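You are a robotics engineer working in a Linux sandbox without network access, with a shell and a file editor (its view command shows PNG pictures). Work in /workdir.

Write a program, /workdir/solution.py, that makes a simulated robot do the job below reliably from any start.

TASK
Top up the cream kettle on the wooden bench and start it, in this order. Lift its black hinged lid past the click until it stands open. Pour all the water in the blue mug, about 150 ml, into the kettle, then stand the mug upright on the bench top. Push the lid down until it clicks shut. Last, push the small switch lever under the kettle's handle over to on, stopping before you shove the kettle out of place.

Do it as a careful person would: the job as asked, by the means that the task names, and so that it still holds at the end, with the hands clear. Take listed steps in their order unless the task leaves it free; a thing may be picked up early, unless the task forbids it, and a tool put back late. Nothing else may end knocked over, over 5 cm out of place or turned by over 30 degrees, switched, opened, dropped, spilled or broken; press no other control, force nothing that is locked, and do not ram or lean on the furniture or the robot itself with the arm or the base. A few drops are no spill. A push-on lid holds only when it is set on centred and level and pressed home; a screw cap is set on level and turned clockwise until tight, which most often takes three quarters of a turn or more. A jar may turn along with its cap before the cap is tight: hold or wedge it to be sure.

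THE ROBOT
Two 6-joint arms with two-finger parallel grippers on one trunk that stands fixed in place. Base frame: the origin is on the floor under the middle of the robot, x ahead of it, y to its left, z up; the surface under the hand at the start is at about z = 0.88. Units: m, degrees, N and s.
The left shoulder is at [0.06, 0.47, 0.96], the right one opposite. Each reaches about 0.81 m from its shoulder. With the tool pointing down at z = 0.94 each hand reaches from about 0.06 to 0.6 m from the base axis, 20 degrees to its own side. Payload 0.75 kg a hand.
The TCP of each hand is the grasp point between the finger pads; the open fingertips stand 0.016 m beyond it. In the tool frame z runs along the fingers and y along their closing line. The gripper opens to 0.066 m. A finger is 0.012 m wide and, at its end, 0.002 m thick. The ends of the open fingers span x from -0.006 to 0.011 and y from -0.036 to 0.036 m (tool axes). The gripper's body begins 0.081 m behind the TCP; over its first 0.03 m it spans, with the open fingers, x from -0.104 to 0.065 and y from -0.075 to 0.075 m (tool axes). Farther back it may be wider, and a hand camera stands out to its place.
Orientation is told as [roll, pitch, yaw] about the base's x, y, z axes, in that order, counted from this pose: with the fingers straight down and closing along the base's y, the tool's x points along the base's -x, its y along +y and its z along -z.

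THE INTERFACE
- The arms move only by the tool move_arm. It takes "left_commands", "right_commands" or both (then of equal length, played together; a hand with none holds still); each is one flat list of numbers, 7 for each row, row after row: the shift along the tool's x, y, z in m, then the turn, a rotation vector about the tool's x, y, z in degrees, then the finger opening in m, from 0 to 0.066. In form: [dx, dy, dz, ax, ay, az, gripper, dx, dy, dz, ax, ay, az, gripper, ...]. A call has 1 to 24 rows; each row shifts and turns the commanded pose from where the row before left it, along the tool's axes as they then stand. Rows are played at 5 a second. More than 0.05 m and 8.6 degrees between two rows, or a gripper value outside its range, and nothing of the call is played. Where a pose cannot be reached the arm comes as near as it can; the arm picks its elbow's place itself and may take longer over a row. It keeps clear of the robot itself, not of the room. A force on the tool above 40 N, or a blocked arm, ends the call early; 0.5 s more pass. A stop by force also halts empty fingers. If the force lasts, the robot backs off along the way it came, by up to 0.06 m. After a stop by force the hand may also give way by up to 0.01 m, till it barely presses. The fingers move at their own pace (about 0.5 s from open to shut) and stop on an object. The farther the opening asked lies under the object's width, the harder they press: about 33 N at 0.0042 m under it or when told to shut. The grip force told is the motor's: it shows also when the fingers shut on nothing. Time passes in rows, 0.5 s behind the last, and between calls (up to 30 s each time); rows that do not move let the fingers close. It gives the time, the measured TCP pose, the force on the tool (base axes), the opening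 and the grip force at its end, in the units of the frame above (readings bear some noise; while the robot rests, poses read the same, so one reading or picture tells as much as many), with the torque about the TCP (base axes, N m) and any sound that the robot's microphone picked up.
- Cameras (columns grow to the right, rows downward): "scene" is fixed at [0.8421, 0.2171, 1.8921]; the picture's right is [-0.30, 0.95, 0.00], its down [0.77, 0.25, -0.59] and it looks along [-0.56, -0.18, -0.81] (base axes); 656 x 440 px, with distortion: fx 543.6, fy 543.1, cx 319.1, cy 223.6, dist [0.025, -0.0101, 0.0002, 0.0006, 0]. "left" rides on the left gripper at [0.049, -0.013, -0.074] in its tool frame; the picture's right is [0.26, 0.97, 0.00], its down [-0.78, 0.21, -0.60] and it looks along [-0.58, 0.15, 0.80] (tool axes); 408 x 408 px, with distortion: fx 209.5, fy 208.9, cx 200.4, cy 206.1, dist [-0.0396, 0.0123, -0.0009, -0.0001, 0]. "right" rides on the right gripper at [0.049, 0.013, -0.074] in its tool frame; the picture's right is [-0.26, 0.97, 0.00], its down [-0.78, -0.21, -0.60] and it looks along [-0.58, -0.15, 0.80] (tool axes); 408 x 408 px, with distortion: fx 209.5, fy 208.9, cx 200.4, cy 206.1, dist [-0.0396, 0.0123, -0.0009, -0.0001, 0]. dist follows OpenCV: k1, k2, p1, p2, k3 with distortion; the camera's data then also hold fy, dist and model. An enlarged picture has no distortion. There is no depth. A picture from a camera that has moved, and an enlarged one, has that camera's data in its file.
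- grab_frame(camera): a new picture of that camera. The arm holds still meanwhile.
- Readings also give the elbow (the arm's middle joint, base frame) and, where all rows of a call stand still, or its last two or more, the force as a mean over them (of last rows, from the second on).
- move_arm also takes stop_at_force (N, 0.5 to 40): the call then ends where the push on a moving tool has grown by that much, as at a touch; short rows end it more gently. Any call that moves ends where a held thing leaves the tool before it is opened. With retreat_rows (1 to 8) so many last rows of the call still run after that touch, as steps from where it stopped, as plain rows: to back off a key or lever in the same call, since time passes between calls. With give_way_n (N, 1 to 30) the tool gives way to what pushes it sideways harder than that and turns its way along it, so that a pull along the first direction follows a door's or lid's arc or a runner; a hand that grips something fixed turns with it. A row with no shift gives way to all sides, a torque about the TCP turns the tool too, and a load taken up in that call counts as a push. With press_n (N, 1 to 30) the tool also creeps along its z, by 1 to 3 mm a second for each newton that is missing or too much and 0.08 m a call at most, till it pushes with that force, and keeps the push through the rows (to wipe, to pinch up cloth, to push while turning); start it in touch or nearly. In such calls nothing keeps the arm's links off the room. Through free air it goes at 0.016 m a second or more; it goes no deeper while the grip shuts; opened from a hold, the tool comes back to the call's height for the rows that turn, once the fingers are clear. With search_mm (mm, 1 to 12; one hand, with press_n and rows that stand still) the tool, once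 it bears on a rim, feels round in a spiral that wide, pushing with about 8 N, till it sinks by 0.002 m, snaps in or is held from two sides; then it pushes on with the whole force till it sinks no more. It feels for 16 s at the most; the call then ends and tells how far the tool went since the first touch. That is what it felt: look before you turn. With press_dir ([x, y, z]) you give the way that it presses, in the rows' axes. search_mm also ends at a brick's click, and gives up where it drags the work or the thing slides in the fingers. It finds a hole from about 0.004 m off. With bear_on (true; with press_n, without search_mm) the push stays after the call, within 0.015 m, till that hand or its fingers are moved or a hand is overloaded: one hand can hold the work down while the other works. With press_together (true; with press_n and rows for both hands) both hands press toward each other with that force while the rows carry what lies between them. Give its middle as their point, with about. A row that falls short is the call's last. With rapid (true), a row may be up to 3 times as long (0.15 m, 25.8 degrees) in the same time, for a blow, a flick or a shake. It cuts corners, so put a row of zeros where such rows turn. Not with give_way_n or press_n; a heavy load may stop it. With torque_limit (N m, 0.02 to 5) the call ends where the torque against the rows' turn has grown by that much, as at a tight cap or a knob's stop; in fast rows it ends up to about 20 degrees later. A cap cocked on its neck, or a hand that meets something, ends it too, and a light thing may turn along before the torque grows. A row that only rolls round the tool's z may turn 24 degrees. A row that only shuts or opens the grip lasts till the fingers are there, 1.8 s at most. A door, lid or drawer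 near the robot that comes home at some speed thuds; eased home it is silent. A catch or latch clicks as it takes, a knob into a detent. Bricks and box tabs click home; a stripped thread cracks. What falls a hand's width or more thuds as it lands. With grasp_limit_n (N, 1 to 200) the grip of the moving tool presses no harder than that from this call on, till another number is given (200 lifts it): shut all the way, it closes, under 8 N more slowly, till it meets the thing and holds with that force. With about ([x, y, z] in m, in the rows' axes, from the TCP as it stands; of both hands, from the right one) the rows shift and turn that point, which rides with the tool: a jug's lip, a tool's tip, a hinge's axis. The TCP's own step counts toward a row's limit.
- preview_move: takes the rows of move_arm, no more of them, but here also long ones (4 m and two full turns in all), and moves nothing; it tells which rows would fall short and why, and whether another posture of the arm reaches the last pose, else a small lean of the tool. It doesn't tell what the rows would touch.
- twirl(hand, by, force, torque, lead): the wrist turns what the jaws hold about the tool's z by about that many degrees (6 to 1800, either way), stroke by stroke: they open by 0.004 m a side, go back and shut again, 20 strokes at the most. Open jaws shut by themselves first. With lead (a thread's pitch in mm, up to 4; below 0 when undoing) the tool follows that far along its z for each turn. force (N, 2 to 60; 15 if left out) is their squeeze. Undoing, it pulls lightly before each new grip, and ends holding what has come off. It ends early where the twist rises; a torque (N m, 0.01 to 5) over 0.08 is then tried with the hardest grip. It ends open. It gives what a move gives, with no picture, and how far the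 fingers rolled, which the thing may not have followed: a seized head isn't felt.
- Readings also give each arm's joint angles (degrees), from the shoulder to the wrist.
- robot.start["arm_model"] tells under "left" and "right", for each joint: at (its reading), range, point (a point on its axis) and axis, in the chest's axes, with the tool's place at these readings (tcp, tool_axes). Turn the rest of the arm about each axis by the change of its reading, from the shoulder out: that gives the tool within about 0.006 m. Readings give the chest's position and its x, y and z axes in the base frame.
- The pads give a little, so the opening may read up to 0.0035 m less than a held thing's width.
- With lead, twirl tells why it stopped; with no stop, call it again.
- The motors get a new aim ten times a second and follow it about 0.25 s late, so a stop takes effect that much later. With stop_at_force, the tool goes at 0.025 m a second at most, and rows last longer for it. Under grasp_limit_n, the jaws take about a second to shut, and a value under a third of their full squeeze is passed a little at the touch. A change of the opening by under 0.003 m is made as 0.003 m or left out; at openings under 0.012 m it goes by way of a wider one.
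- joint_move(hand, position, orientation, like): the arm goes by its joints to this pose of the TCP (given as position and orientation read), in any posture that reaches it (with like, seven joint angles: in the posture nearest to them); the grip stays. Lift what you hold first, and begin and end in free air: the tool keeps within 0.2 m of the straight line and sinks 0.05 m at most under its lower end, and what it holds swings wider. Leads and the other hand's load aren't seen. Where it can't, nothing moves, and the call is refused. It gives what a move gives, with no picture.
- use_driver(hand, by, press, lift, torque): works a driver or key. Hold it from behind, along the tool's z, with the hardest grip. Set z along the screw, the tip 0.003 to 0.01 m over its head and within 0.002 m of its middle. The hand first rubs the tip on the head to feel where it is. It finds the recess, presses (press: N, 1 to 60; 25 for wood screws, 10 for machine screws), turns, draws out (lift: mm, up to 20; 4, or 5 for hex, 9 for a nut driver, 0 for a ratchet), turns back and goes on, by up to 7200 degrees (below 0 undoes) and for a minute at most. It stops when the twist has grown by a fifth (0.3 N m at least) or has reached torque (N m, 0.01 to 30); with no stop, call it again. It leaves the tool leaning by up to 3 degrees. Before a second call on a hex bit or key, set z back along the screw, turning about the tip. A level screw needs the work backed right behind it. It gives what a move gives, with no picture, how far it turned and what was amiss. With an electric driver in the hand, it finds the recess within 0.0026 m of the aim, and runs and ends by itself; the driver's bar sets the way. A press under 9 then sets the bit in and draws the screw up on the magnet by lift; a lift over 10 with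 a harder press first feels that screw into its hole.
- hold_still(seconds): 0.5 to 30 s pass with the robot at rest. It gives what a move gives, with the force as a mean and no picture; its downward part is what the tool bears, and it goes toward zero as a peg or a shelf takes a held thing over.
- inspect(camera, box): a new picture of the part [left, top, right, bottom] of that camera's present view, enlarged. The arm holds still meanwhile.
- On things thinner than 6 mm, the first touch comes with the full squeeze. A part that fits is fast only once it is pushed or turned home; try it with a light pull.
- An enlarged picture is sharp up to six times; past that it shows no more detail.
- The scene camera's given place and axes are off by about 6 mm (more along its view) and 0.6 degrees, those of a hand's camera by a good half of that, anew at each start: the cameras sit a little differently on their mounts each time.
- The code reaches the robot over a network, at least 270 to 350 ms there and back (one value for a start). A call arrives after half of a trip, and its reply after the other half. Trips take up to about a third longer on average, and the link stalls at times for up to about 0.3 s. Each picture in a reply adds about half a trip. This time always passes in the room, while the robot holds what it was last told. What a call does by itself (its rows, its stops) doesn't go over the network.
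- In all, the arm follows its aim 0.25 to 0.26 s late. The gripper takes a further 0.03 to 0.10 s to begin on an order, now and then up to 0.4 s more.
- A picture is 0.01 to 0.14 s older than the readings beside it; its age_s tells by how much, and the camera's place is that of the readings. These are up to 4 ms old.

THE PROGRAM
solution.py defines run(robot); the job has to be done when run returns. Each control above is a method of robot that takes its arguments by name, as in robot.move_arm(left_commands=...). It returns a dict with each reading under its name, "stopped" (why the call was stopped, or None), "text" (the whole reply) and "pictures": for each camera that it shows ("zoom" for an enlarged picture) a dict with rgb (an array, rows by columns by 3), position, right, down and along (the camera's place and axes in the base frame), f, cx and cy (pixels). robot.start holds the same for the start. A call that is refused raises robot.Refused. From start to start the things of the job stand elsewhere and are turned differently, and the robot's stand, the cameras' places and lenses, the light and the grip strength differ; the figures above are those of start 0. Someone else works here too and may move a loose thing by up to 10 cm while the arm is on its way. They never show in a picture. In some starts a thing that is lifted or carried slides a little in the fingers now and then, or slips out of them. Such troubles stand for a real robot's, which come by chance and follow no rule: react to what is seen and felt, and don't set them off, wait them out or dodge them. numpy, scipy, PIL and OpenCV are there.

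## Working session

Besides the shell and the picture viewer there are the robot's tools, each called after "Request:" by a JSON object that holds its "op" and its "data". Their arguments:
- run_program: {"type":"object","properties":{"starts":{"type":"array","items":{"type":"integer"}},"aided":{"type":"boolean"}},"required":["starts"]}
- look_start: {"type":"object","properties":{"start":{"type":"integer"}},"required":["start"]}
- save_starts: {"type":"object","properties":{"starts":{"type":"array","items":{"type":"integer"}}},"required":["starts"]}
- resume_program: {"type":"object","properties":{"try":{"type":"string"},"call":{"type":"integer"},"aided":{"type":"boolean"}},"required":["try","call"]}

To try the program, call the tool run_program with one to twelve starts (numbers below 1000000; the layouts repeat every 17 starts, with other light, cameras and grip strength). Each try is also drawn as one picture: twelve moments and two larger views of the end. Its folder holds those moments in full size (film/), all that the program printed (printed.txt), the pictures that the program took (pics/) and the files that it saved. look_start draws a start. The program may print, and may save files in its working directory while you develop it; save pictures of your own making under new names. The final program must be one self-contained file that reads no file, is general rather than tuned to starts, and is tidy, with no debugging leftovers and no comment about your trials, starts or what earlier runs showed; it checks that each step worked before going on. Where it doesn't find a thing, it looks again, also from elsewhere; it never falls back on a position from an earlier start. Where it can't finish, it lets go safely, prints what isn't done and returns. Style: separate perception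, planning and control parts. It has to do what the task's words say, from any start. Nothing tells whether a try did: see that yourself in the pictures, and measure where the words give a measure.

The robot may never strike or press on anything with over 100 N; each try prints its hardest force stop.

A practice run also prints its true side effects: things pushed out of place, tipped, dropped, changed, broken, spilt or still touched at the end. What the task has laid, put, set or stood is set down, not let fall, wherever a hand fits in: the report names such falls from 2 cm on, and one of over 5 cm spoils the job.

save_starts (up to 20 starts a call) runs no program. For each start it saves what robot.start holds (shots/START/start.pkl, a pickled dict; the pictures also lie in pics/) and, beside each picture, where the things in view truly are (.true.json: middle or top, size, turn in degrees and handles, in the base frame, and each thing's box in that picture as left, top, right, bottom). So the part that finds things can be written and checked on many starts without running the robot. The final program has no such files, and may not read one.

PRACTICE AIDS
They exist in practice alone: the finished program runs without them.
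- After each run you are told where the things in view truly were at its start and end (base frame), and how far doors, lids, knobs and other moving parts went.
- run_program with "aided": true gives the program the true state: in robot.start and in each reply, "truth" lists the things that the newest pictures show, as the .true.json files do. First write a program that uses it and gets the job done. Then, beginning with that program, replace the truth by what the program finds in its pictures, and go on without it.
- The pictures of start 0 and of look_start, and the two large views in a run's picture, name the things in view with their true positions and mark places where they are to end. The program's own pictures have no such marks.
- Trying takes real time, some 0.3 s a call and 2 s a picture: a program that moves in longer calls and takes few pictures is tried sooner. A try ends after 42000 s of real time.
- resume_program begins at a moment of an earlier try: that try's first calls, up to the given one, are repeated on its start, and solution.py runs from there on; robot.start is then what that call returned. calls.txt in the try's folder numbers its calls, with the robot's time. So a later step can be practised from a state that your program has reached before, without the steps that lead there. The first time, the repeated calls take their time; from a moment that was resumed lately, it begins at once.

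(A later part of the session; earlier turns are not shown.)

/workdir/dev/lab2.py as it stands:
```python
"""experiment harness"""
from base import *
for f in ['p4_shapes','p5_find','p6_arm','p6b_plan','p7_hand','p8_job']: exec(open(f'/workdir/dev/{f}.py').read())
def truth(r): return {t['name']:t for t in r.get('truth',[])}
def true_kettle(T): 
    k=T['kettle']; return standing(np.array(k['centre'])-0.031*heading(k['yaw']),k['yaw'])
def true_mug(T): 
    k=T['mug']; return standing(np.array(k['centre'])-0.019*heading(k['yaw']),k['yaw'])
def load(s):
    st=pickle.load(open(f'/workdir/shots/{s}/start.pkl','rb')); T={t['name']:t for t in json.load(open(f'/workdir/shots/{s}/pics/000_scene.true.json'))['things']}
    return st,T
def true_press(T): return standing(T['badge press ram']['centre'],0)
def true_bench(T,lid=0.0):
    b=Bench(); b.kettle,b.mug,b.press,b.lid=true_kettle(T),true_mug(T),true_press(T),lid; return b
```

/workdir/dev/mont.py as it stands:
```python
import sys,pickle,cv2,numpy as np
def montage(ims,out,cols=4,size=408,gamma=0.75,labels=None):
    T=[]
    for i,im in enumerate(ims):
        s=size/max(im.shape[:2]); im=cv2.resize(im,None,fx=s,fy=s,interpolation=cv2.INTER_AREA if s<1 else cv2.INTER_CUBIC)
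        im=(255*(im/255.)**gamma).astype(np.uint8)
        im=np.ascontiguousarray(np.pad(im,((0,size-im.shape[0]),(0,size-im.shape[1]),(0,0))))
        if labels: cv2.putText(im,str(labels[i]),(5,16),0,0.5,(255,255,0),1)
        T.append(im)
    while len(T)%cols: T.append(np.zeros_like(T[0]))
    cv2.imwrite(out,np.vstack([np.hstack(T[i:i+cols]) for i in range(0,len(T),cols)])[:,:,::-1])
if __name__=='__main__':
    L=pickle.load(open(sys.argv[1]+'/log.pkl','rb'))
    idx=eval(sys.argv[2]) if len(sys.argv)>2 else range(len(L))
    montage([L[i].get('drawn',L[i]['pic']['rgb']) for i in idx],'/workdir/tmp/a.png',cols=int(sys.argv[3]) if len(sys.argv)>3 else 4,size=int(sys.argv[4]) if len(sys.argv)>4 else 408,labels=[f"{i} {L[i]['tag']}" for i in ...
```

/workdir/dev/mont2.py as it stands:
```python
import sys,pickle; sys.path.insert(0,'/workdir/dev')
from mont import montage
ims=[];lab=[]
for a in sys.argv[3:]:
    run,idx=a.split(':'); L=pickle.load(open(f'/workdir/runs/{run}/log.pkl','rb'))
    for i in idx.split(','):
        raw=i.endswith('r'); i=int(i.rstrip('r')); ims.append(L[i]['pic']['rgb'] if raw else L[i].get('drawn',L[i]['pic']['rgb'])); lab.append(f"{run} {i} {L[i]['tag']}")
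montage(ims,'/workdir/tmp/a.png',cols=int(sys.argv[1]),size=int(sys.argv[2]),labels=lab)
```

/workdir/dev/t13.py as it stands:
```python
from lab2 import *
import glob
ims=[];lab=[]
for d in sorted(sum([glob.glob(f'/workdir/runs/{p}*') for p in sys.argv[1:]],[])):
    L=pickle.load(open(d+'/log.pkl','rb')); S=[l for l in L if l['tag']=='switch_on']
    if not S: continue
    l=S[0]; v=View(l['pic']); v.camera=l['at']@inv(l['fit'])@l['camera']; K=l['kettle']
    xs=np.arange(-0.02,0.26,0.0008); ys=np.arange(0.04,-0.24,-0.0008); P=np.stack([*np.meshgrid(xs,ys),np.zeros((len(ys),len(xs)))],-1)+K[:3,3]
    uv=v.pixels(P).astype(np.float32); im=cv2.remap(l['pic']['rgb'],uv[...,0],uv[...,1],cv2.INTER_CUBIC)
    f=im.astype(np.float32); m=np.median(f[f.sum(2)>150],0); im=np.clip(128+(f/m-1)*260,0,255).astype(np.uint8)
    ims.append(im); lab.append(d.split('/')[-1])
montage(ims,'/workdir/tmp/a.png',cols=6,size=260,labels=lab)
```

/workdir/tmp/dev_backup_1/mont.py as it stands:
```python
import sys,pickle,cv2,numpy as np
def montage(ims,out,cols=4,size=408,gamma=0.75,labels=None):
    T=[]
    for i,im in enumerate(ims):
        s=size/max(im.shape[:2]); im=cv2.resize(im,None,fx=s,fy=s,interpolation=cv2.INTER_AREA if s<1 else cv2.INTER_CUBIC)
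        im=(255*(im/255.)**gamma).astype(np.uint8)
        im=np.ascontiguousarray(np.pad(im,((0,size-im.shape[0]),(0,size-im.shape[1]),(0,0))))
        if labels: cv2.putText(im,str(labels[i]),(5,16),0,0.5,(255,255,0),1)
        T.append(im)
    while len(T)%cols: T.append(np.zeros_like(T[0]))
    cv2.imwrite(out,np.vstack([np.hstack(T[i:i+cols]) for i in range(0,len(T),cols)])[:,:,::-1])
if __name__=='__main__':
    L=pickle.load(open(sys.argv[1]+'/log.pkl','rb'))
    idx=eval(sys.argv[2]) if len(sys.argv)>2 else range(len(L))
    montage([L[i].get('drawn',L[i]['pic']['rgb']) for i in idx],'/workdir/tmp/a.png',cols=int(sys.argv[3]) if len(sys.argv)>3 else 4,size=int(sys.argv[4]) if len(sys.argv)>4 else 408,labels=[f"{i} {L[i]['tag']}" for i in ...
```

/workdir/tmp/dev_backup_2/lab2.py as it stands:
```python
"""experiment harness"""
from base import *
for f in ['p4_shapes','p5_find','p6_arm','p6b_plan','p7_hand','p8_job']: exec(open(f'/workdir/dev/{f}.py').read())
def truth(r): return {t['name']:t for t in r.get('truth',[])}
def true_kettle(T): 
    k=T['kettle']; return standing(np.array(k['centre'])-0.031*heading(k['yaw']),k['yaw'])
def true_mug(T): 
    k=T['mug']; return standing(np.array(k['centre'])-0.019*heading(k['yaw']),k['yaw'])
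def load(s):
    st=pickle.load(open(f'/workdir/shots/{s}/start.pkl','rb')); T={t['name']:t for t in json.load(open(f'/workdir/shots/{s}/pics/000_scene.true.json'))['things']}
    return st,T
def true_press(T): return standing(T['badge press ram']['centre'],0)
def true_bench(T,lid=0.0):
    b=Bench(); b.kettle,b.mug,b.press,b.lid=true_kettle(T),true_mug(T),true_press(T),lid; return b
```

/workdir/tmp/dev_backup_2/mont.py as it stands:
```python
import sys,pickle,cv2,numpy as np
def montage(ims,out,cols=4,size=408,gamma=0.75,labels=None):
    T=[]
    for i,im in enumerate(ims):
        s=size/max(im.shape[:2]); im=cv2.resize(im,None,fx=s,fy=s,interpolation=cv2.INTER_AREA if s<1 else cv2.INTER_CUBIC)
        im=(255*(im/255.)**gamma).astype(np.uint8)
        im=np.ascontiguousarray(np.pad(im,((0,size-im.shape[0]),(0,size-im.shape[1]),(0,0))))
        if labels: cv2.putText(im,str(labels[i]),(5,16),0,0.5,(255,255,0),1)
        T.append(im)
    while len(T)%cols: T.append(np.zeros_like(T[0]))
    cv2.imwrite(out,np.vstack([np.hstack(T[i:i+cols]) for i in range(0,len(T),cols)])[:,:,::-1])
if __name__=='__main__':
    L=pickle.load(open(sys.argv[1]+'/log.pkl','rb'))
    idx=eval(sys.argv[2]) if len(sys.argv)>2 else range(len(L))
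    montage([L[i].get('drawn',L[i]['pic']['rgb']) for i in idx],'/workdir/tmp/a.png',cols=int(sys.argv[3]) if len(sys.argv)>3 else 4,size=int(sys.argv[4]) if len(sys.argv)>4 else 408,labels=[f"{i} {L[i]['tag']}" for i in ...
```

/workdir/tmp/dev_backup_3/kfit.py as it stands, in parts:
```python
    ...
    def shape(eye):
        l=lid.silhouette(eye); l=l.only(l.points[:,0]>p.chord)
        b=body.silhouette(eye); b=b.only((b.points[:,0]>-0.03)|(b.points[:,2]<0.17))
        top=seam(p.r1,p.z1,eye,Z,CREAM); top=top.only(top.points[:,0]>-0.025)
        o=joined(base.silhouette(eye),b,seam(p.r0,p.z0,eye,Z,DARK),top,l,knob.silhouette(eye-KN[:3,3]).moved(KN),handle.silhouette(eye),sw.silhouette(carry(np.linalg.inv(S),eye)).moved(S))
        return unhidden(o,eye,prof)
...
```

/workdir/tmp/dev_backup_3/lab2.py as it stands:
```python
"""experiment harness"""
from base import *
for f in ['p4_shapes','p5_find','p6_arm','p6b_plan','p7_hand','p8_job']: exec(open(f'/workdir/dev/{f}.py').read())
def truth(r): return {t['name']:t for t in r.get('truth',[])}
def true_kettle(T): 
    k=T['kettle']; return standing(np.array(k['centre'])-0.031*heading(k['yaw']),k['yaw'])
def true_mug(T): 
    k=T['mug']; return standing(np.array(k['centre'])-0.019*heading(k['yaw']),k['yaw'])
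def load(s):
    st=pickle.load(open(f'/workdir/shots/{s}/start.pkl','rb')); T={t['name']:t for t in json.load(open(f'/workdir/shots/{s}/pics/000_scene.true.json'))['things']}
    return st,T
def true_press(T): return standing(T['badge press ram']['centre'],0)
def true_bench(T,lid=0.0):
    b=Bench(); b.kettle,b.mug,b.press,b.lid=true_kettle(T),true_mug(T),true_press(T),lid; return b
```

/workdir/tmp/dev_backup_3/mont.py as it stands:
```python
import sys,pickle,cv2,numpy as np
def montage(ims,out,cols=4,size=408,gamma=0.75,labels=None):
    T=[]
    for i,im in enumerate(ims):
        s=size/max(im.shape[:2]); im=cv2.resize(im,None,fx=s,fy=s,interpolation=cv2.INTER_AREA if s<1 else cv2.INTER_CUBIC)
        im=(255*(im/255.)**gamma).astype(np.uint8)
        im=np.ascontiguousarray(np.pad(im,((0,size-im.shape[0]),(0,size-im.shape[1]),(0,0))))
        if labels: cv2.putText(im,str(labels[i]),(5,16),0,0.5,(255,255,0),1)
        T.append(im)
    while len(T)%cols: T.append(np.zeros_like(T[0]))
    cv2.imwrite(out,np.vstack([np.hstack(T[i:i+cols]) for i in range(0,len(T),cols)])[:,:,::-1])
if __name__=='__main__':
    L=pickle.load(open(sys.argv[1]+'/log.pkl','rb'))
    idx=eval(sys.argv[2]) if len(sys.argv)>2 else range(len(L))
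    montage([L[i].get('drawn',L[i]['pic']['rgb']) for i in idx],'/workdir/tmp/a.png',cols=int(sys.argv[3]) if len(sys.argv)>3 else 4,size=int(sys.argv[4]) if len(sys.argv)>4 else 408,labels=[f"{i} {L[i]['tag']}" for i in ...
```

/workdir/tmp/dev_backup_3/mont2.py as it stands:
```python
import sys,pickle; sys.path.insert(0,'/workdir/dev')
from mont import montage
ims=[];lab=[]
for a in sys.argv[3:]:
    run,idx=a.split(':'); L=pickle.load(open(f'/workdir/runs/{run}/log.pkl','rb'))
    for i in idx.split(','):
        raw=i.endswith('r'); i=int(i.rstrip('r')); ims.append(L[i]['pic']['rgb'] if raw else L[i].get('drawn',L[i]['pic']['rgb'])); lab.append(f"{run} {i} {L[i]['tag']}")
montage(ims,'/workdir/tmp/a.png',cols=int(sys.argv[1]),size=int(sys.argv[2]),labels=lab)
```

View /workdir/tmp/a.png

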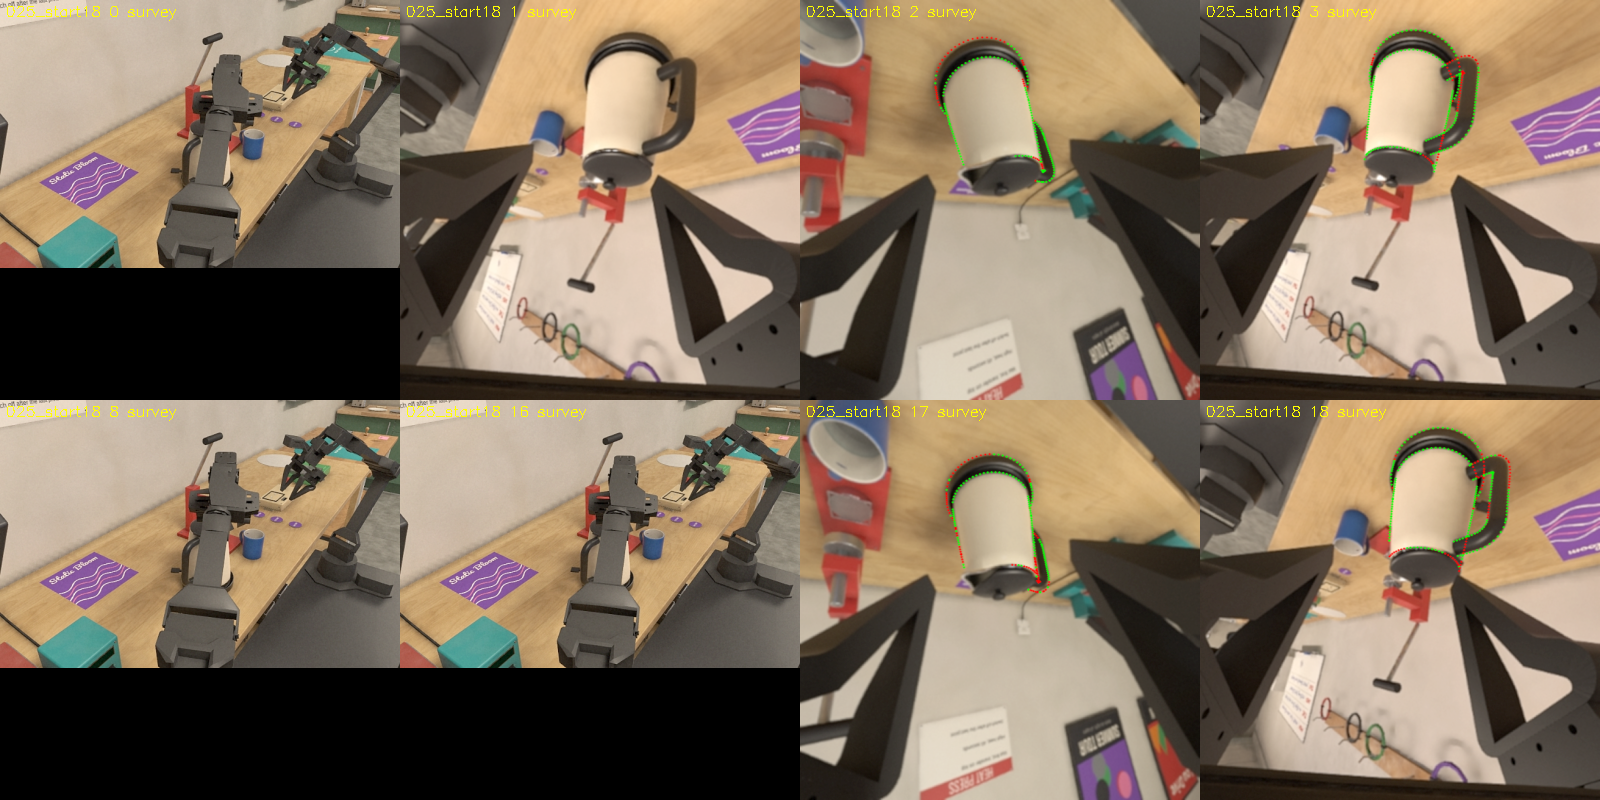

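```bash
cd /workdir; python3 dev/mont2.py 4 400 025_start18:6,7,14,15,4,5,33,34; ls shots | sort -n | tr '\n' ' '; python3 - <<'E'
import pickle,glob,numpy as np
np.set_printoptions(precision=2,suppress=True)
S=sorted(int(d.split('/')[-1]) for d in glob.glob('/workdir/shots/*'))
for s in sorted(S,key=lambda s:(s%17,s)):
    st=pickle.load(open(f'/workdir/shots/{s}/start.pkl','rb')); p=st['pictures']['scene']
    print(s%17,s,np.array(p['position']),np.array(p['along']),round(p['f']),p['rgb'].shape)
E
```

```text
0 1 2 3 4 5 6 7 8 9 10 11 12 13 14 15 16 0 0 [0.84 0.22 1.89] [-0.56 -0.18 -0.81] 544 (440, 656, 3)
1 1 [0.45 0.52 1.9 ] [-0.14 -0.64 -0.75] 599 (440, 656, 3)
2 2 [0.66 0.64 1.75] [-0.38 -0.62 -0.69] 577 (440, 656, 3)
3 3 [0.11 0.61 1.81] [ 0.23 -0.73 -0.65] 599 (440, 656, 3)
4 4 [0.82 0.41 1.82] [-0.46 -0.51 -0.73] 599 (440, 656, 3)
5 5 [0.69 1.05 1.77] [-0.26 -0.85 -0.46] 599 (440, 656, 3)
6 6 [0.54 0.53 1.88] [-0.22 -0.61 -0.76] 599 (440, 656, 3)
7 7 [0.46 0.72 1.71] [-0.1  -0.82 -0.57] 599 (440, 656, 3)
8 8 [0.84 0.16 1.89] [-0.58 -0.14 -0.8 ] 524 (440, 656, 3)
9 9 [0.35 0.58 1.87] [-0.03 -0.67 -0.74] 599 (440, 656, 3)
10 10 [0.22 0.69 1.75] [ 0.15 -0.78 -0.6 ] 599 (440, 656, 3)
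11 11 [0.53 0.73 1.69] [-0.16 -0.75 -0.65] 488 (440, 656, 3)
12 12 [0.69 0.71 2.17] [-0.27 -0.48 -0.83] 599 (440, 656, 3)
13 13 [0.8  1.01 1.78] [-0.4  -0.75 -0.52] 599 (440, 656, 3)
14 14 [0.6  0.79 1.64] [-0.26 -0.79 -0.56] 580 (440, 656, 3)
15 15 [0.71 0.4  1.89] [-0.36 -0.51 -0.78] 599 (440, 656, 3)
16 16 [0.33 0.62 1.85] [ 0.05 -0.71 -0.7 ] 599 (440, 656, 3)
```

View /workdir/tmp/a.png

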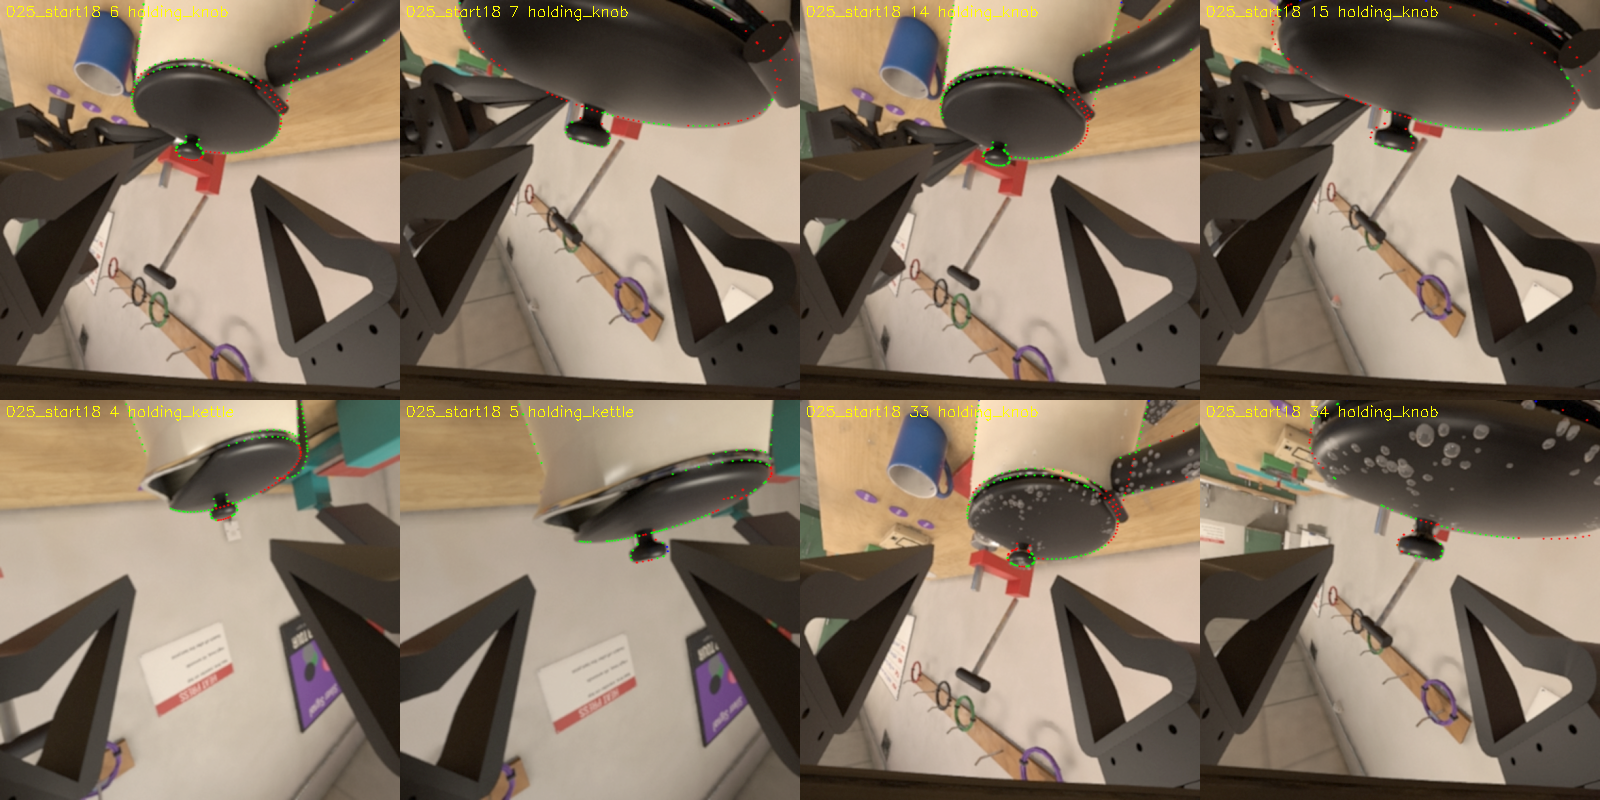

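```bash
cd /workdir; python3 - <<'E'
import pickle,glob,numpy as np
np.set_printoptions(precision=3,suppress=True)
for d in sorted(glob.glob('runs/01[89]*')+glob.glob('runs/025*')):
    L=pickle.load(open(d+'/log.pkl','rb'))
    S=[l for l in L if l['side']=='scene']
    T=S[0]['truth']; p=S[0]['pic']
    print(d[5:],int(d.split('start')[1])%17,T['kettle']['size'],T['kettle']['centre'],T['kettle']['yaw'],T.get('mug',{}).get('size'),np.array(p['position']),round(p['f']))
E
head -12 runs/018_start1/trace.txt; python3 dev/mont2.py 4 400 018_start1:0,1,2,5 025_start18:0,2,3,6
```

```text
018_start1 1 [0.219, 0.156, 0.196] [0.4, -0.067, 0.994] 90.0 [0.116, 0.078, 0.095] [0.45  0.522 1.895] 599
018_start12 12 [0.219, 0.156, 0.196] [0.5, 0.026, 0.994] 90.0 [0.116, 0.078, 0.095] [0.695 0.708 2.169] 599
018_start14 14 [0.219, 0.156, 0.196] [0.502, 0.031, 0.994] 90.0 [0.116, 0.078, 0.095] [0.597 0.787 1.64 ] 580
018_start3 3 [0.219, 0.156, 0.196] [0.45, -0.028, 0.994] 90.0 [0.116, 0.078, 0.095] [0.105 0.611 1.811] 599
018_start4 4 [0.219, 0.156, 0.196] [0.45, -0.045, 0.994] 90.0 [0.116, 0.078, 0.095] [0.825 0.413 1.823] 599
018_start6 6 [0.219, 0.156, 0.196] [0.4, -0.051, 0.994] 90.0 [0.116, 0.078, 0.095] [0.54  0.528 1.879] 599
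019_start24 7 [0.219, 0.156, 0.196] [0.45, -0.043, 0.994] 90.0 [0.116, 0.078, 0.095] [0.863 0.121 1.882] 517
019_start25 8 [0.219, 0.156, 0.196] [0.392, 0.031, 0.994] 90.0 [0.116, 0.078, 0.095] [0.072 0.58  1.824] 469
019_start26 9 [0.219, 0.156, 0.196] [0.404, 0.031, 0.994] 90.0 [0.116, 0.078, 0.095] [0.721 0.62  1.734] 599
019_start27 10 [0.219, 0.156, 0.196] [0.45, 0.009, 0.994] 90.0 [0.116, 0.078, 0.095] [0.299 0.676 1.776] 599
019_start28 11 [0.219, 0.156, 0.196] [0.505, -0.019, 0.994] 90.0 [0.116, 0.078, 0.095] [0.604 0.704 1.693] 599
019_start30 13 [0.219, 0.156, 0.196] [0.45, 0.052, 0.994] 90.0 [0.116, 0.078, 0.095] [0.086 0.562 1.846] 599
025_start18 1 [0.219, 0.156, 0.196] [0.4, -0.067, 0.994] 90.0 [0.116, 0.078, 0.095] [-0.1    0.688  1.601] 551
025_start19 2 [0.219, 0.156, 0.196] [0.45, -0.018, 0.994] 90.0 [0.116, 0.078, 0.095] [0.157 0.666 1.755] 599
025_start29 12 [0.219, 0.156, 0.196] [0.5, 0.026, 0.994] 90.0 [0.116, 0.078, 0.095] [0.724 0.574 1.795] 599
025_start31 14 [0.219, 0.156, 0.196] [0.502, 0.031, 0.994] 90.0 [0.116, 0.078, 0.095] [0.836 0.92  1.965] 599
025_start33 16 [0.219, 0.156, 0.196] [0.45, 0.0, 0.994] 90.0 [0.116, 0.078, 0.095] [0.687 0.797 2.114] 599
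025_start43 9 [0.219, 0.156, 0.196] [0.404, 0.031, 0.994] 90.0 [0.116, 0.078, 0.095] [0.864 0.461 1.776] 599
-1 find kettle (array([401.1, -90.9]), np.float64(89.9)) true (array([400., -98.]), 90.0, -0.0)
    mug [ 352.  -329.1] -26 0.31 err [2.5 2.6 0.7] -4
0 find kettle (array([401.2, -90.4]), np.float64(90.0)) true (array([400., -98.]), 90.0, -0.0)
1 11.8 survey r sup 0.93 220 shift 7.5 3.8 
2 11.8 survey l sup 0.79 216 shift 8.6 3.2 
    lid match 0.03
3 15.1 holding_kettle r sup 0.78 119 shift 4.4 0.5 
4 18.7 holding_kettle r sup 0.83 100 shift 1.5 0.4 
    push press_rim r 8.0 off [1.3 1.2 2.3] F [ 5  9 22] g 0.0
5 25.6 holding_knob l sup 0.75 141 shift 2.0 0.5 
6 29.5 holding_knob l sup 0.61 79 shift 2.2 0.4 
    push unlatch_lid l 2.5 off [-0.2 -0.   0. ] F [  8 -11   0] g 0.0225
```

View /workdir/tmp/a.png

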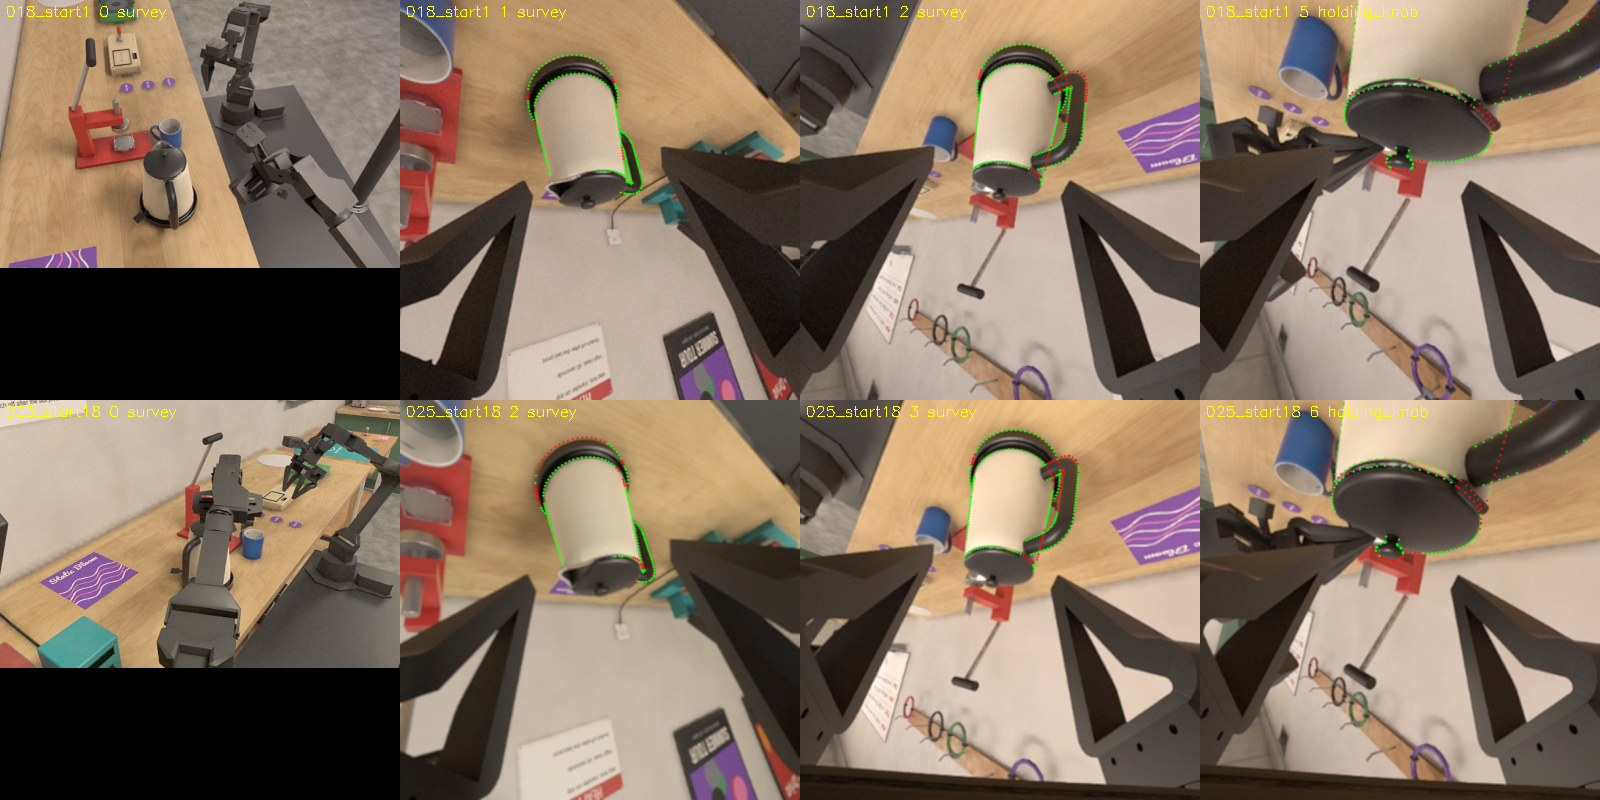

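```bash
cd /workdir; python3 dev/t13.py 025; grep -n "!" runs/025_start43/trace.txt | cut -c1-260; grep -n -i "lean" runs/025_start43/calls.txt | head; head -40 runs/025_start43/trace.txt | cut -c1-160
```

```text
38:   ! take_mug right 117.8  the right wrist leant on something, up to 8 N
39:   ! take_mug right 118.8  the right wrist leant on something, up to 16 N
40:   ! take_mug right 119.8  the right wrist leant on something, up to 20 N
41:   ! take_mug right 120.9  the right wrist leant on something, up to 22 N
42:   ! take_mug right 122.0  the right wrist leant on something, up to 27 N
43:   ! take_mug right 123.4  the right wrist leant on something, up to 29 N
44:   ! take_mug right 125.4  the right wrist leant on something, up to 24 N
69:   ! push_to_click left 205.9  heard: click
81:   ! push_to_click left 240.3  heard: click
FAULT blind
-1 find kettle None true (array([404.,   0.]), 90.0, -0.0)
0 find kettle None true (array([404.,   0.]), 90.0, -0.0)
1 find kettle None true (array([404.,   0.]), 90.0, -0.0)
2 find kettle None true (array([404.,   0.]), 90.0, -0.0)
3 find kettle None true (array([404.,   0.]), 90.0, -0.0)
4 find kettle (array([392.9,  10.6]), np.float64(90.7)) true (array([404.,   0.]), 90.0, -0.0)
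5 17.3 survey r sup 0.84 175 shift 5.3 5.5 
6 17.3 survey l sup 0.82 224 shift 12.2 1.7 
    lid match 0.01
7 20.6 holding_kettle r sup 0.80 120 shift 4.0 1.1 
8 23.1 holding_kettle r sup 0.74 82 shift 1.2 0.3 
    push press_rim r 8.0 off [1.6 0.8 1.5] F [ 7 13 26] g 0.0
9 29.6 holding_knob l sup 0.83 161 shift 5.1 0.5 
10 32.3 holding_knob l sup 0.64 75 shift 1.3 0.4 
    push unlatch_lid l 2.5 off [-0.1  0.1  0.1] F [ -2  -3 -14] g 0.0227
    push unlatch_lid l 4.0 off [-0.3  0.1  0.3] F [  0   0 -15] g 0.0227
    push unlatch_lid l 5.5 off [-0.3  0.2  0.5] F [ -2   0 -21] g 0.0227
    push unlatch_lid l 7.0 off [ 0.9  4.4 14.6] F [ -3   4 -14] g 0.0227
11 find kettle None true (array([402.5,   0. ]), 89.0, 81.9)
12 find kettle (array([388.5,  12.5]), np.float64(89.7)) true (array([402.5,   0. ]), 89.0, 81.9)
13 63.7 survey r sup 0.80 167 shift 2.9 0.6 
14 63.7 survey l sup 0.80 218 shift 1.8 0.2 
    lid match 0.44
    mug [ 498.1 -211.3] 0 0.00 err [ 9.2  4.6 -1.3] 68
    mug [ 497.8 -214.7] -66 0.79 err [8.9 1.1 0.9] 2
19 79.4 take_mug r sup 0.90 82 shift 4.8 0.8 
    mug [ 496.4 -215.1] -65 0.55 err [ 7.5  0.7 -4.5] 3
FAULT mug late
20 find kettle None true (array([402.5,   0. ]), 89.0, 81.9)
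21 find kettle (array([389. ,  12.9]), np.float64(89.6)) true (array([402.5,   0. ]), 89.0, 81.9)
22 102.8 survey r sup 0.82 170 shift 0.9 0.2 
23 102.8 survey l sup 0.78 215 shift 1.2 0.2 
    lid match 0.43
    mug [ 486.1 -216.7] -73 0.83 err [ 6.5 -1.1  2.4] 5
25 113.3 take_mug r sup 0.85 79 shift 9.5 0.7 
    mug [ 493.7 -221.7] -73 0.58 err [14.1 -6.2 -1.6] 5
   ! take_mug right 117.8  the right wrist leant on something, up to 8 N
   ! take_mug right 118.8  the right wrist leant on something, up to 16 N
   ! take_mug right 119.8  the right wrist leant on something, up to 20 N
```

View /workdir/tmp/a.png

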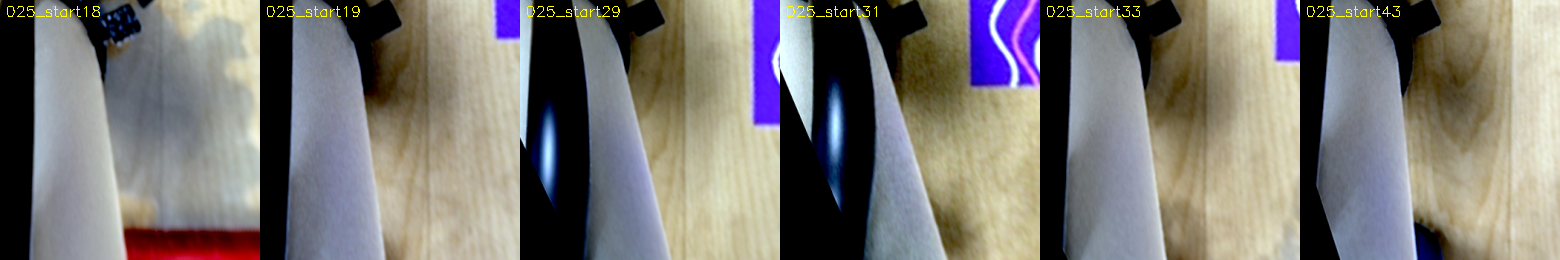

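View /workdir/runs/025_start33/film.png

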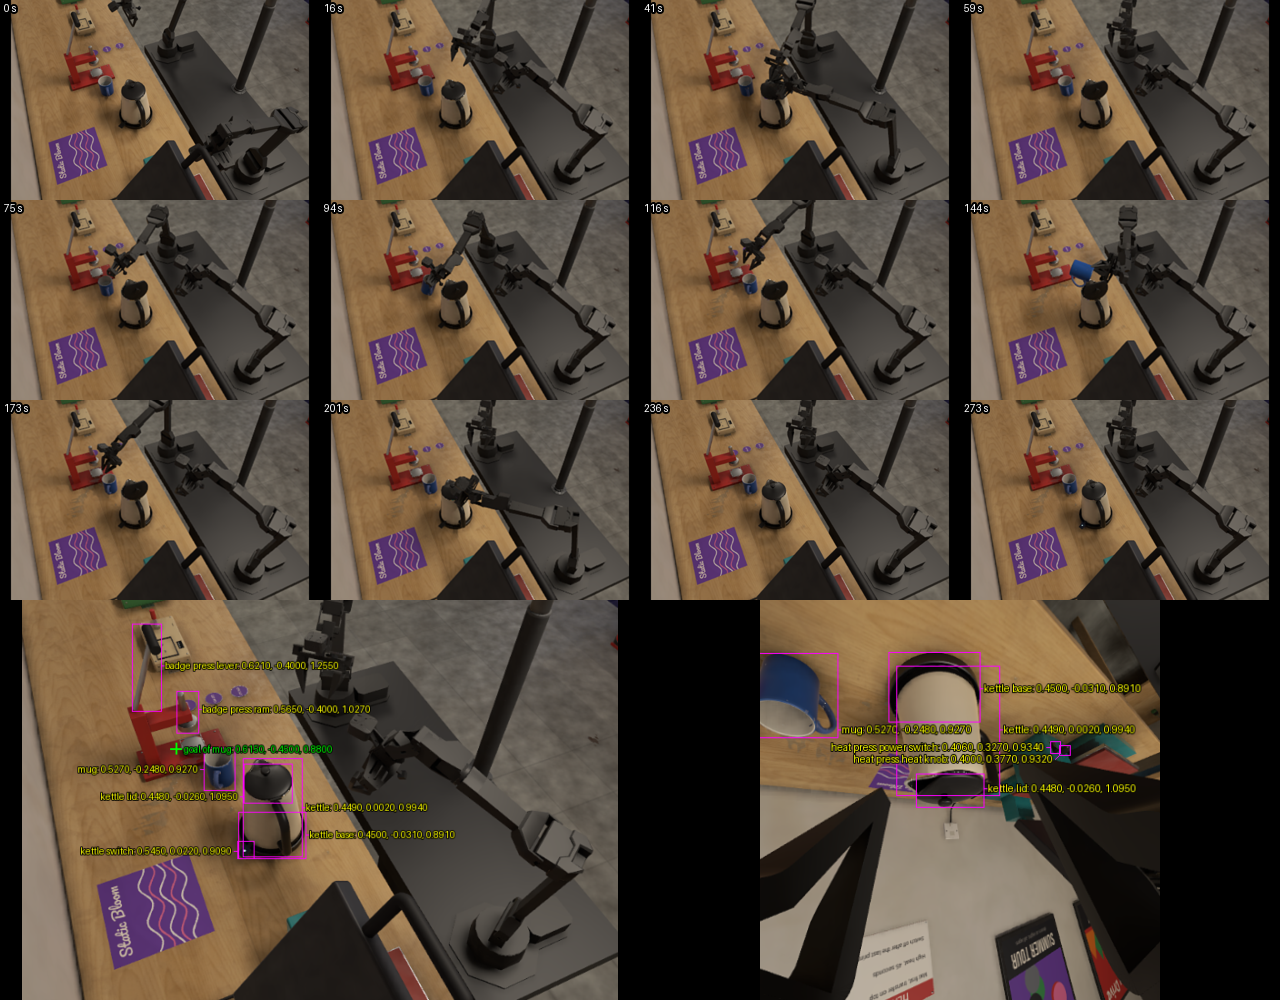

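```bash
cd /workdir; ls runs/025_start33/film; python3 - <<'E'
import cv2,glob,numpy as np
F=sorted(glob.glob('runs/025_start33/film/*'))
ims=[cv2.imread(F[i]) for i in (4,5,6,11)]
h,w=ims[0].shape[:2]; print(h,w)
c=[cv2.resize(np.clip(i[int(.15*h):int(.75*h),int(.1*w):int(.55*w)].astype(float)*1.5,0,255).astype(np.uint8),(400,356),interpolation=cv2.INTER_CUBIC) for i in ims]
cv2.imwrite('tmp/b.png',np.hstack(c))
E
```

```text
00_0s.png
01_16s.png
02_41s.png
03_59s.png
04_75s.png
05_94s.png
06_116s.png
07_144s.png
08_173s.png
09_201s.png
10_236s.png
11_273s.png
400 640
```

View /workdir/tmp/b.png

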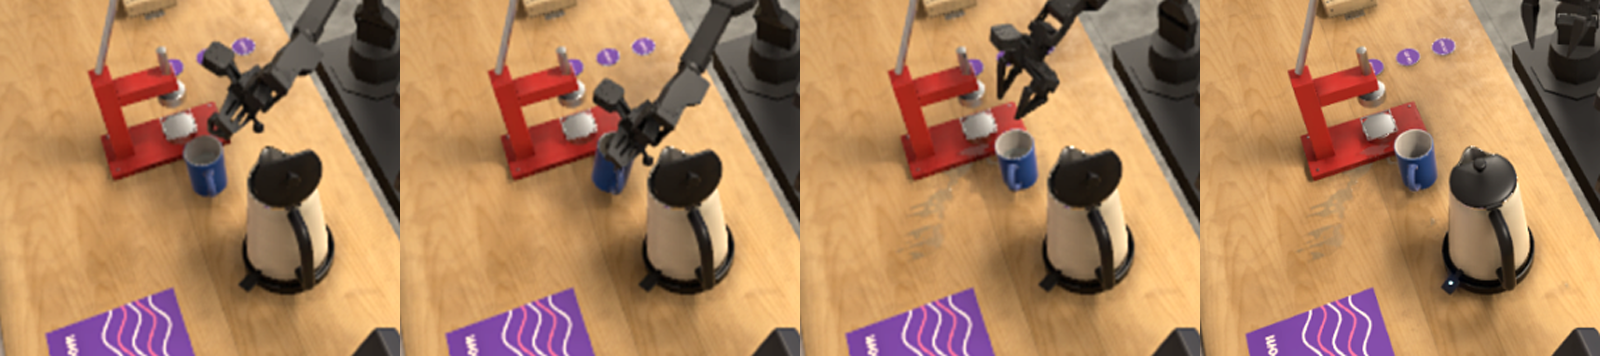

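Request:
{"op": "save_starts", "data": {"starts": [200,201,202,203,204,205,206,207,208,209,210,211,212,213,214,215,216,217,218,219]}}

```text
shots/200: start.pkl, pics/000_scene.true.json, pics/000_right.true.json, pics/000_left.true.json
shots/201: start.pkl, pics/000_scene.true.json, pics/000_right.true.json, pics/000_left.true.json
shots/202: start.pkl, pics/000_scene.true.json, pics/000_right.true.json, pics/000_left.true.json
shots/203: start.pkl, pics/000_scene.true.json, pics/000_right.true.json, pics/000_left.true.json
shots/204: start.pkl, pics/000_scene.true.json, pics/000_right.true.json, pics/000_left.true.json
shots/205: start.pkl, pics/000_scene.true.json, pics/000_right.true.json, pics/000_left.true.json
shots/206: start.pkl, pics/000_scene.true.json, pics/000_right.true.json, pics/000_left.true.json
shots/207: start.pkl, pics/000_scene.true.json, pics/000_right.true.json, pics/000_left.true.json
shots/208: start.pkl, pics/000_scene.true.json, pics/000_right.true.json, pics/000_left.true.json
shots/209: start.pkl, pics/000_scene.true.json, pics/000_right.true.json, pics/000_left.true.json
shots/210: start.pkl, pics/000_scene.true.json, pics/000_right.true.json, pics/000_left.true.json
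shots/211: start.pkl, pics/000_scene.true.json, pics/000_right.true.json, pics/000_left.true.json
shots/212: start.pkl, pics/000_scene.true.json, pics/000_right.true.json, pics/000_left.true.json
shots/213: start.pkl, pics/000_scene.true.json, pics/000_right.true.json, pics/000_left.true.json
shots/214: start.pkl, pics/000_scene.true.json, pics/000_right.true.json, pics/000_left.true.json
shots/215: start.pkl, pics/000_scene.true.json, pics/000_right.true.json, pics/000_left.true.json
shots/216: start.pkl, pics/000_scene.true.json, pics/000_right.true.json, pics/000_left.true.json
shots/217: start.pkl, pics/000_scene.true.json, pics/000_right.true.json, pics/000_left.true.json
shots/218: start.pkl, pics/000_scene.true.json, pics/000_right.true.json, pics/000_left.true.json
shots/219: start.pkl, pics/000_scene.true.json, pics/000_right.true.json, pics/000_left.true.json
```

Request:
{"op": "save_starts", "data": {"starts": [220,221,222,223,224,225,226,227,228,229,230,231,232,233,234,235,236,237,238,239]}}

```text
shots/220: start.pkl, pics/000_scene.true.json, pics/000_right.true.json, pics/000_left.true.json
shots/221: start.pkl, pics/000_scene.true.json, pics/000_right.true.json, pics/000_left.true.json
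shots/222: start.pkl, pics/000_scene.true.json, pics/000_right.true.json, pics/000_left.true.json
shots/223: start.pkl, pics/000_scene.true.json, pics/000_right.true.json, pics/000_left.true.json
shots/224: start.pkl, pics/000_scene.true.json, pics/000_right.true.json, pics/000_left.true.json
shots/225: start.pkl, pics/000_scene.true.json, pics/000_right.true.json, pics/000_left.true.json
shots/226: start.pkl, pics/000_scene.true.json, pics/000_right.true.json, pics/000_left.true.json
shots/227: start.pkl, pics/000_scene.true.json, pics/000_right.true.json, pics/000_left.true.json
shots/228: start.pkl, pics/000_scene.true.json, pics/000_right.true.json, pics/000_left.true.json
shots/229: start.pkl, pics/000_scene.true.json, pics/000_right.true.json, pics/000_left.true.json
shots/230: start.pkl, pics/000_scene.true.json, pics/000_right.true.json, pics/000_left.true.json
shots/231: start.pkl, pics/000_scene.true.json, pics/000_right.true.json, pics/000_left.true.json
shots/232: start.pkl, pics/000_scene.true.json, pics/000_right.true.json, pics/000_left.true.json
shots/233: start.pkl, pics/000_scene.true.json, pics/000_right.true.json, pics/000_left.true.json
shots/234: start.pkl, pics/000_scene.true.json, pics/000_right.true.json, pics/000_left.true.json
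shots/235: start.pkl, pics/000_scene.true.json, pics/000_right.true.json, pics/000_left.true.json
shots/236: start.pkl, pics/000_scene.true.json, pics/000_right.true.json, pics/000_left.true.json
shots/237: start.pkl, pics/000_scene.true.json, pics/000_right.true.json, pics/000_left.true.json
shots/238: start.pkl, pics/000_scene.true.json, pics/000_right.true.json, pics/000_left.true.json
shots/239: start.pkl, pics/000_scene.true.json, pics/000_right.true.json, pics/000_left.true.json
```

Request:
{"op": "save_starts", "data": {"starts": [240,241,242,243,244,245,246,247,248,249,250,251,252,253,254,255,256,257,258,259]}}

```text
shots/240: start.pkl, pics/000_scene.true.json, pics/000_right.true.json, pics/000_left.true.json
shots/241: start.pkl, pics/000_scene.true.json, pics/000_right.true.json, pics/000_left.true.json
shots/242: start.pkl, pics/000_scene.true.json, pics/000_right.true.json, pics/000_left.true.json
shots/243: start.pkl, pics/000_scene.true.json, pics/000_right.true.json, pics/000_left.true.json
shots/244: start.pkl, pics/000_scene.true.json, pics/000_right.true.json, pics/000_left.true.json
shots/245: start.pkl, pics/000_scene.true.json, pics/000_right.true.json, pics/000_left.true.json
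shots/246: start.pkl, pics/000_scene.true.json, pics/000_right.true.json, pics/000_left.true.json
shots/247: start.pkl, pics/000_scene.true.json, pics/000_right.true.json, pics/000_left.true.json
shots/248: start.pkl, pics/000_scene.true.json, pics/000_right.true.json, pics/000_left.true.json
shots/249: start.pkl, pics/000_scene.true.json, pics/000_right.true.json, pics/000_left.true.json
shots/250: start.pkl, pics/000_scene.true.json, pics/000_right.true.json, pics/000_left.true.json
shots/251: start.pkl, pics/000_scene.true.json, pics/000_right.true.json, pics/000_left.true.json
shots/252: start.pkl, pics/000_scene.true.json, pics/000_right.true.json, pics/000_left.true.json
shots/253: start.pkl, pics/000_scene.true.json, pics/000_right.true.json, pics/000_left.true.json
shots/254: start.pkl, pics/000_scene.true.json, pics/000_right.true.json, pics/000_left.true.json
shots/255: start.pkl, pics/000_scene.true.json, pics/000_right.true.json, pics/000_left.true.json
shots/256: start.pkl, pics/000_scene.true.json, pics/000_right.true.json, pics/000_left.true.json
shots/257: start.pkl, pics/000_scene.true.json, pics/000_right.true.json, pics/000_left.true.json
shots/258: start.pkl, pics/000_scene.true.json, pics/000_right.true.json, pics/000_left.true.json
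shots/259: start.pkl, pics/000_scene.true.json, pics/000_right.true.json, pics/000_left.true.json
```

Request:
{"op": "save_starts", "data": {"starts": [260,261,262,263,264,265,266,267,268,269,270,271,272,273,274,275,276,277,278,279]}}

```text
shots/260: start.pkl, pics/000_scene.true.json, pics/000_right.true.json, pics/000_left.true.json
shots/261: start.pkl, pics/000_scene.true.json, pics/000_right.true.json, pics/000_left.true.json
shots/262: start.pkl, pics/000_scene.true.json, pics/000_right.true.json, pics/000_left.true.json
shots/263: start.pkl, pics/000_scene.true.json, pics/000_right.true.json, pics/000_left.true.json
shots/264: start.pkl, pics/000_scene.true.json, pics/000_right.true.json, pics/000_left.true.json
shots/265: start.pkl, pics/000_scene.true.json, pics/000_right.true.json, pics/000_left.true.json
shots/266: start.pkl, pics/000_scene.true.json, pics/000_right.true.json, pics/000_left.true.json
shots/267: start.pkl, pics/000_scene.true.json, pics/000_right.true.json, pics/000_left.true.json
shots/268: start.pkl, pics/000_scene.true.json, pics/000_right.true.json, pics/000_left.true.json
shots/269: start.pkl, pics/000_scene.true.json, pics/000_right.true.json, pics/000_left.true.json
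shots/270: start.pkl, pics/000_scene.true.json, pics/000_right.true.json, pics/000_left.true.json
shots/271: start.pkl, pics/000_scene.true.json, pics/000_right.true.json, pics/000_left.true.json
shots/272: start.pkl, pics/000_scene.true.json, pics/000_right.true.json, pics/000_left.true.json
shots/273: start.pkl, pics/000_scene.true.json, pics/000_right.true.json, pics/000_left.true.json
shots/274: start.pkl, pics/000_scene.true.json, pics/000_right.true.json, pics/000_left.true.json
shots/275: start.pkl, pics/000_scene.true.json, pics/000_right.true.json, pics/000_left.true.json
shots/276: start.pkl, pics/000_scene.true.json, pics/000_right.true.json, pics/000_left.true.json
shots/277: start.pkl, pics/000_scene.true.json, pics/000_right.true.json, pics/000_left.true.json
shots/278: start.pkl, pics/000_scene.true.json, pics/000_right.true.json, pics/000_left.true.json
shots/279: start.pkl, pics/000_scene.true.json, pics/000_right.true.json, pics/000_left.true.json
```

```bash
cd /workdir; cat dev/tfind.py; cat dev/summ.py
```

```text
from lab2 import *
np.set_printoptions(precision=1)
for s in eval(sys.argv[1]):
    st,T=load(s); K=true_kettle(T); M=true_mug(T); P=true_press(T); t=time.time()
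    v=View(st['pictures']['scene']); k=find_kettle(v); t1=time.time()-t
    if k is None: print(s,'no kettle'); continue
    d=(k-K)[:3,3]; hide_kettle(v,k); p=find_press(v); t2=time.time()-t; m=find_mug(v)
    o=f'{s} k {d[:2]*1000} yaw {azimuth(k[:,0])-90:.1f} | press {None if p is None else ((p-P)[:2,3]-d[:2])*1000} | mug '
    if m is not None: 
        h=handle_scores(v,m); f=refine(v,mug_outline,m,m,m[:3,3],standing_spread(v)); o+=f'{f.support:.2f} {f.count} {((m-M)[:2,3]-d[:2])*1000} handle {wrap(h.argmax()-T["mug"]["yaw"]):.0f} {h.max():.2f}'
    print(o,'%.1f %.1f %.1f'%(t1,t2,time.time()-t))
"""short account of runs: summ.py 019"""
import sys,glob,re,pickle,numpy as np
for d in sorted(sum([glob.glob(f'/workdir/runs/{p}_*') for p in sys.argv[1:]],[])):
    T=open(d+'/trace.txt').read().split('\n'); o=d.split('/')[-1]
    K=[np.array([float(x) for x in re.findall(r'-?\d+\.?\d*',l.split('true')[1].replace('float64',''))][:3]) for l in T if 'find kettle' in l and 'true (' in l]
    o+=' kettle %.1f %.0f'%(max(np.hypot(*(k-K[0])[:2]) for k in K),max(abs(k[2]-K[0][2]) for k in K))
    def lo(tag):
        v=[(float(m[1]),int(m[2])) for l in T for m in [re.search(tag+r' (?:sup )?(\d\.\d+) (\d+)',l)] if m]
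        return '%.2f/%d'%(min(x[0] for x in v),min(x[1] for x in v)) if v else '-'
    o+=' | sup '+' '.join(f'{n} {lo(t)}' for n,t in (('sv','survey .'),('rim','holding_kettle r'),('knob','holding_knob l'),('mug','take_mug r'),('held','held'),('sw','switch_on l')))
    H=[l for l in T if ' held ' in l]; dips=[int(re.search(r'dip (-?\d+)',l)[1]) for l in H]; dep=[float(re.search(r'depth (-?[\d.]+)',l)[1]) for l in H]
    E=[np.array([float(x) for x in re.search(r'err \[(.*?)\]',l)[1].split()]) for l in H if ' pour ' in l and 'err' in l]
    if H: o+=' | dip %d-%d depth %.0f-%.0f'%(min(dips),max(dips),min(dep),max(dep))+(' err %.0f'%max(np.linalg.norm(e) for e in E) if E else '')
    F=[];last=None
    for l in T:
        m=re.search(r'push (unlatch_lid|push_to_click) l ([\d.]+)',l)
        if m: last=m[2]
        elif last and 'press_rim' not in l and '!' not in l: F.append(last); last=None
    o+=' | F '+' '.join(F)
    M=pickle.load(open(d+'/moves.pkl','rb')); o+=' read %.0f'%max(np.linalg.norm(m['reading'][m['side']+'_ft_force']) for m in M)
    print(o)
```

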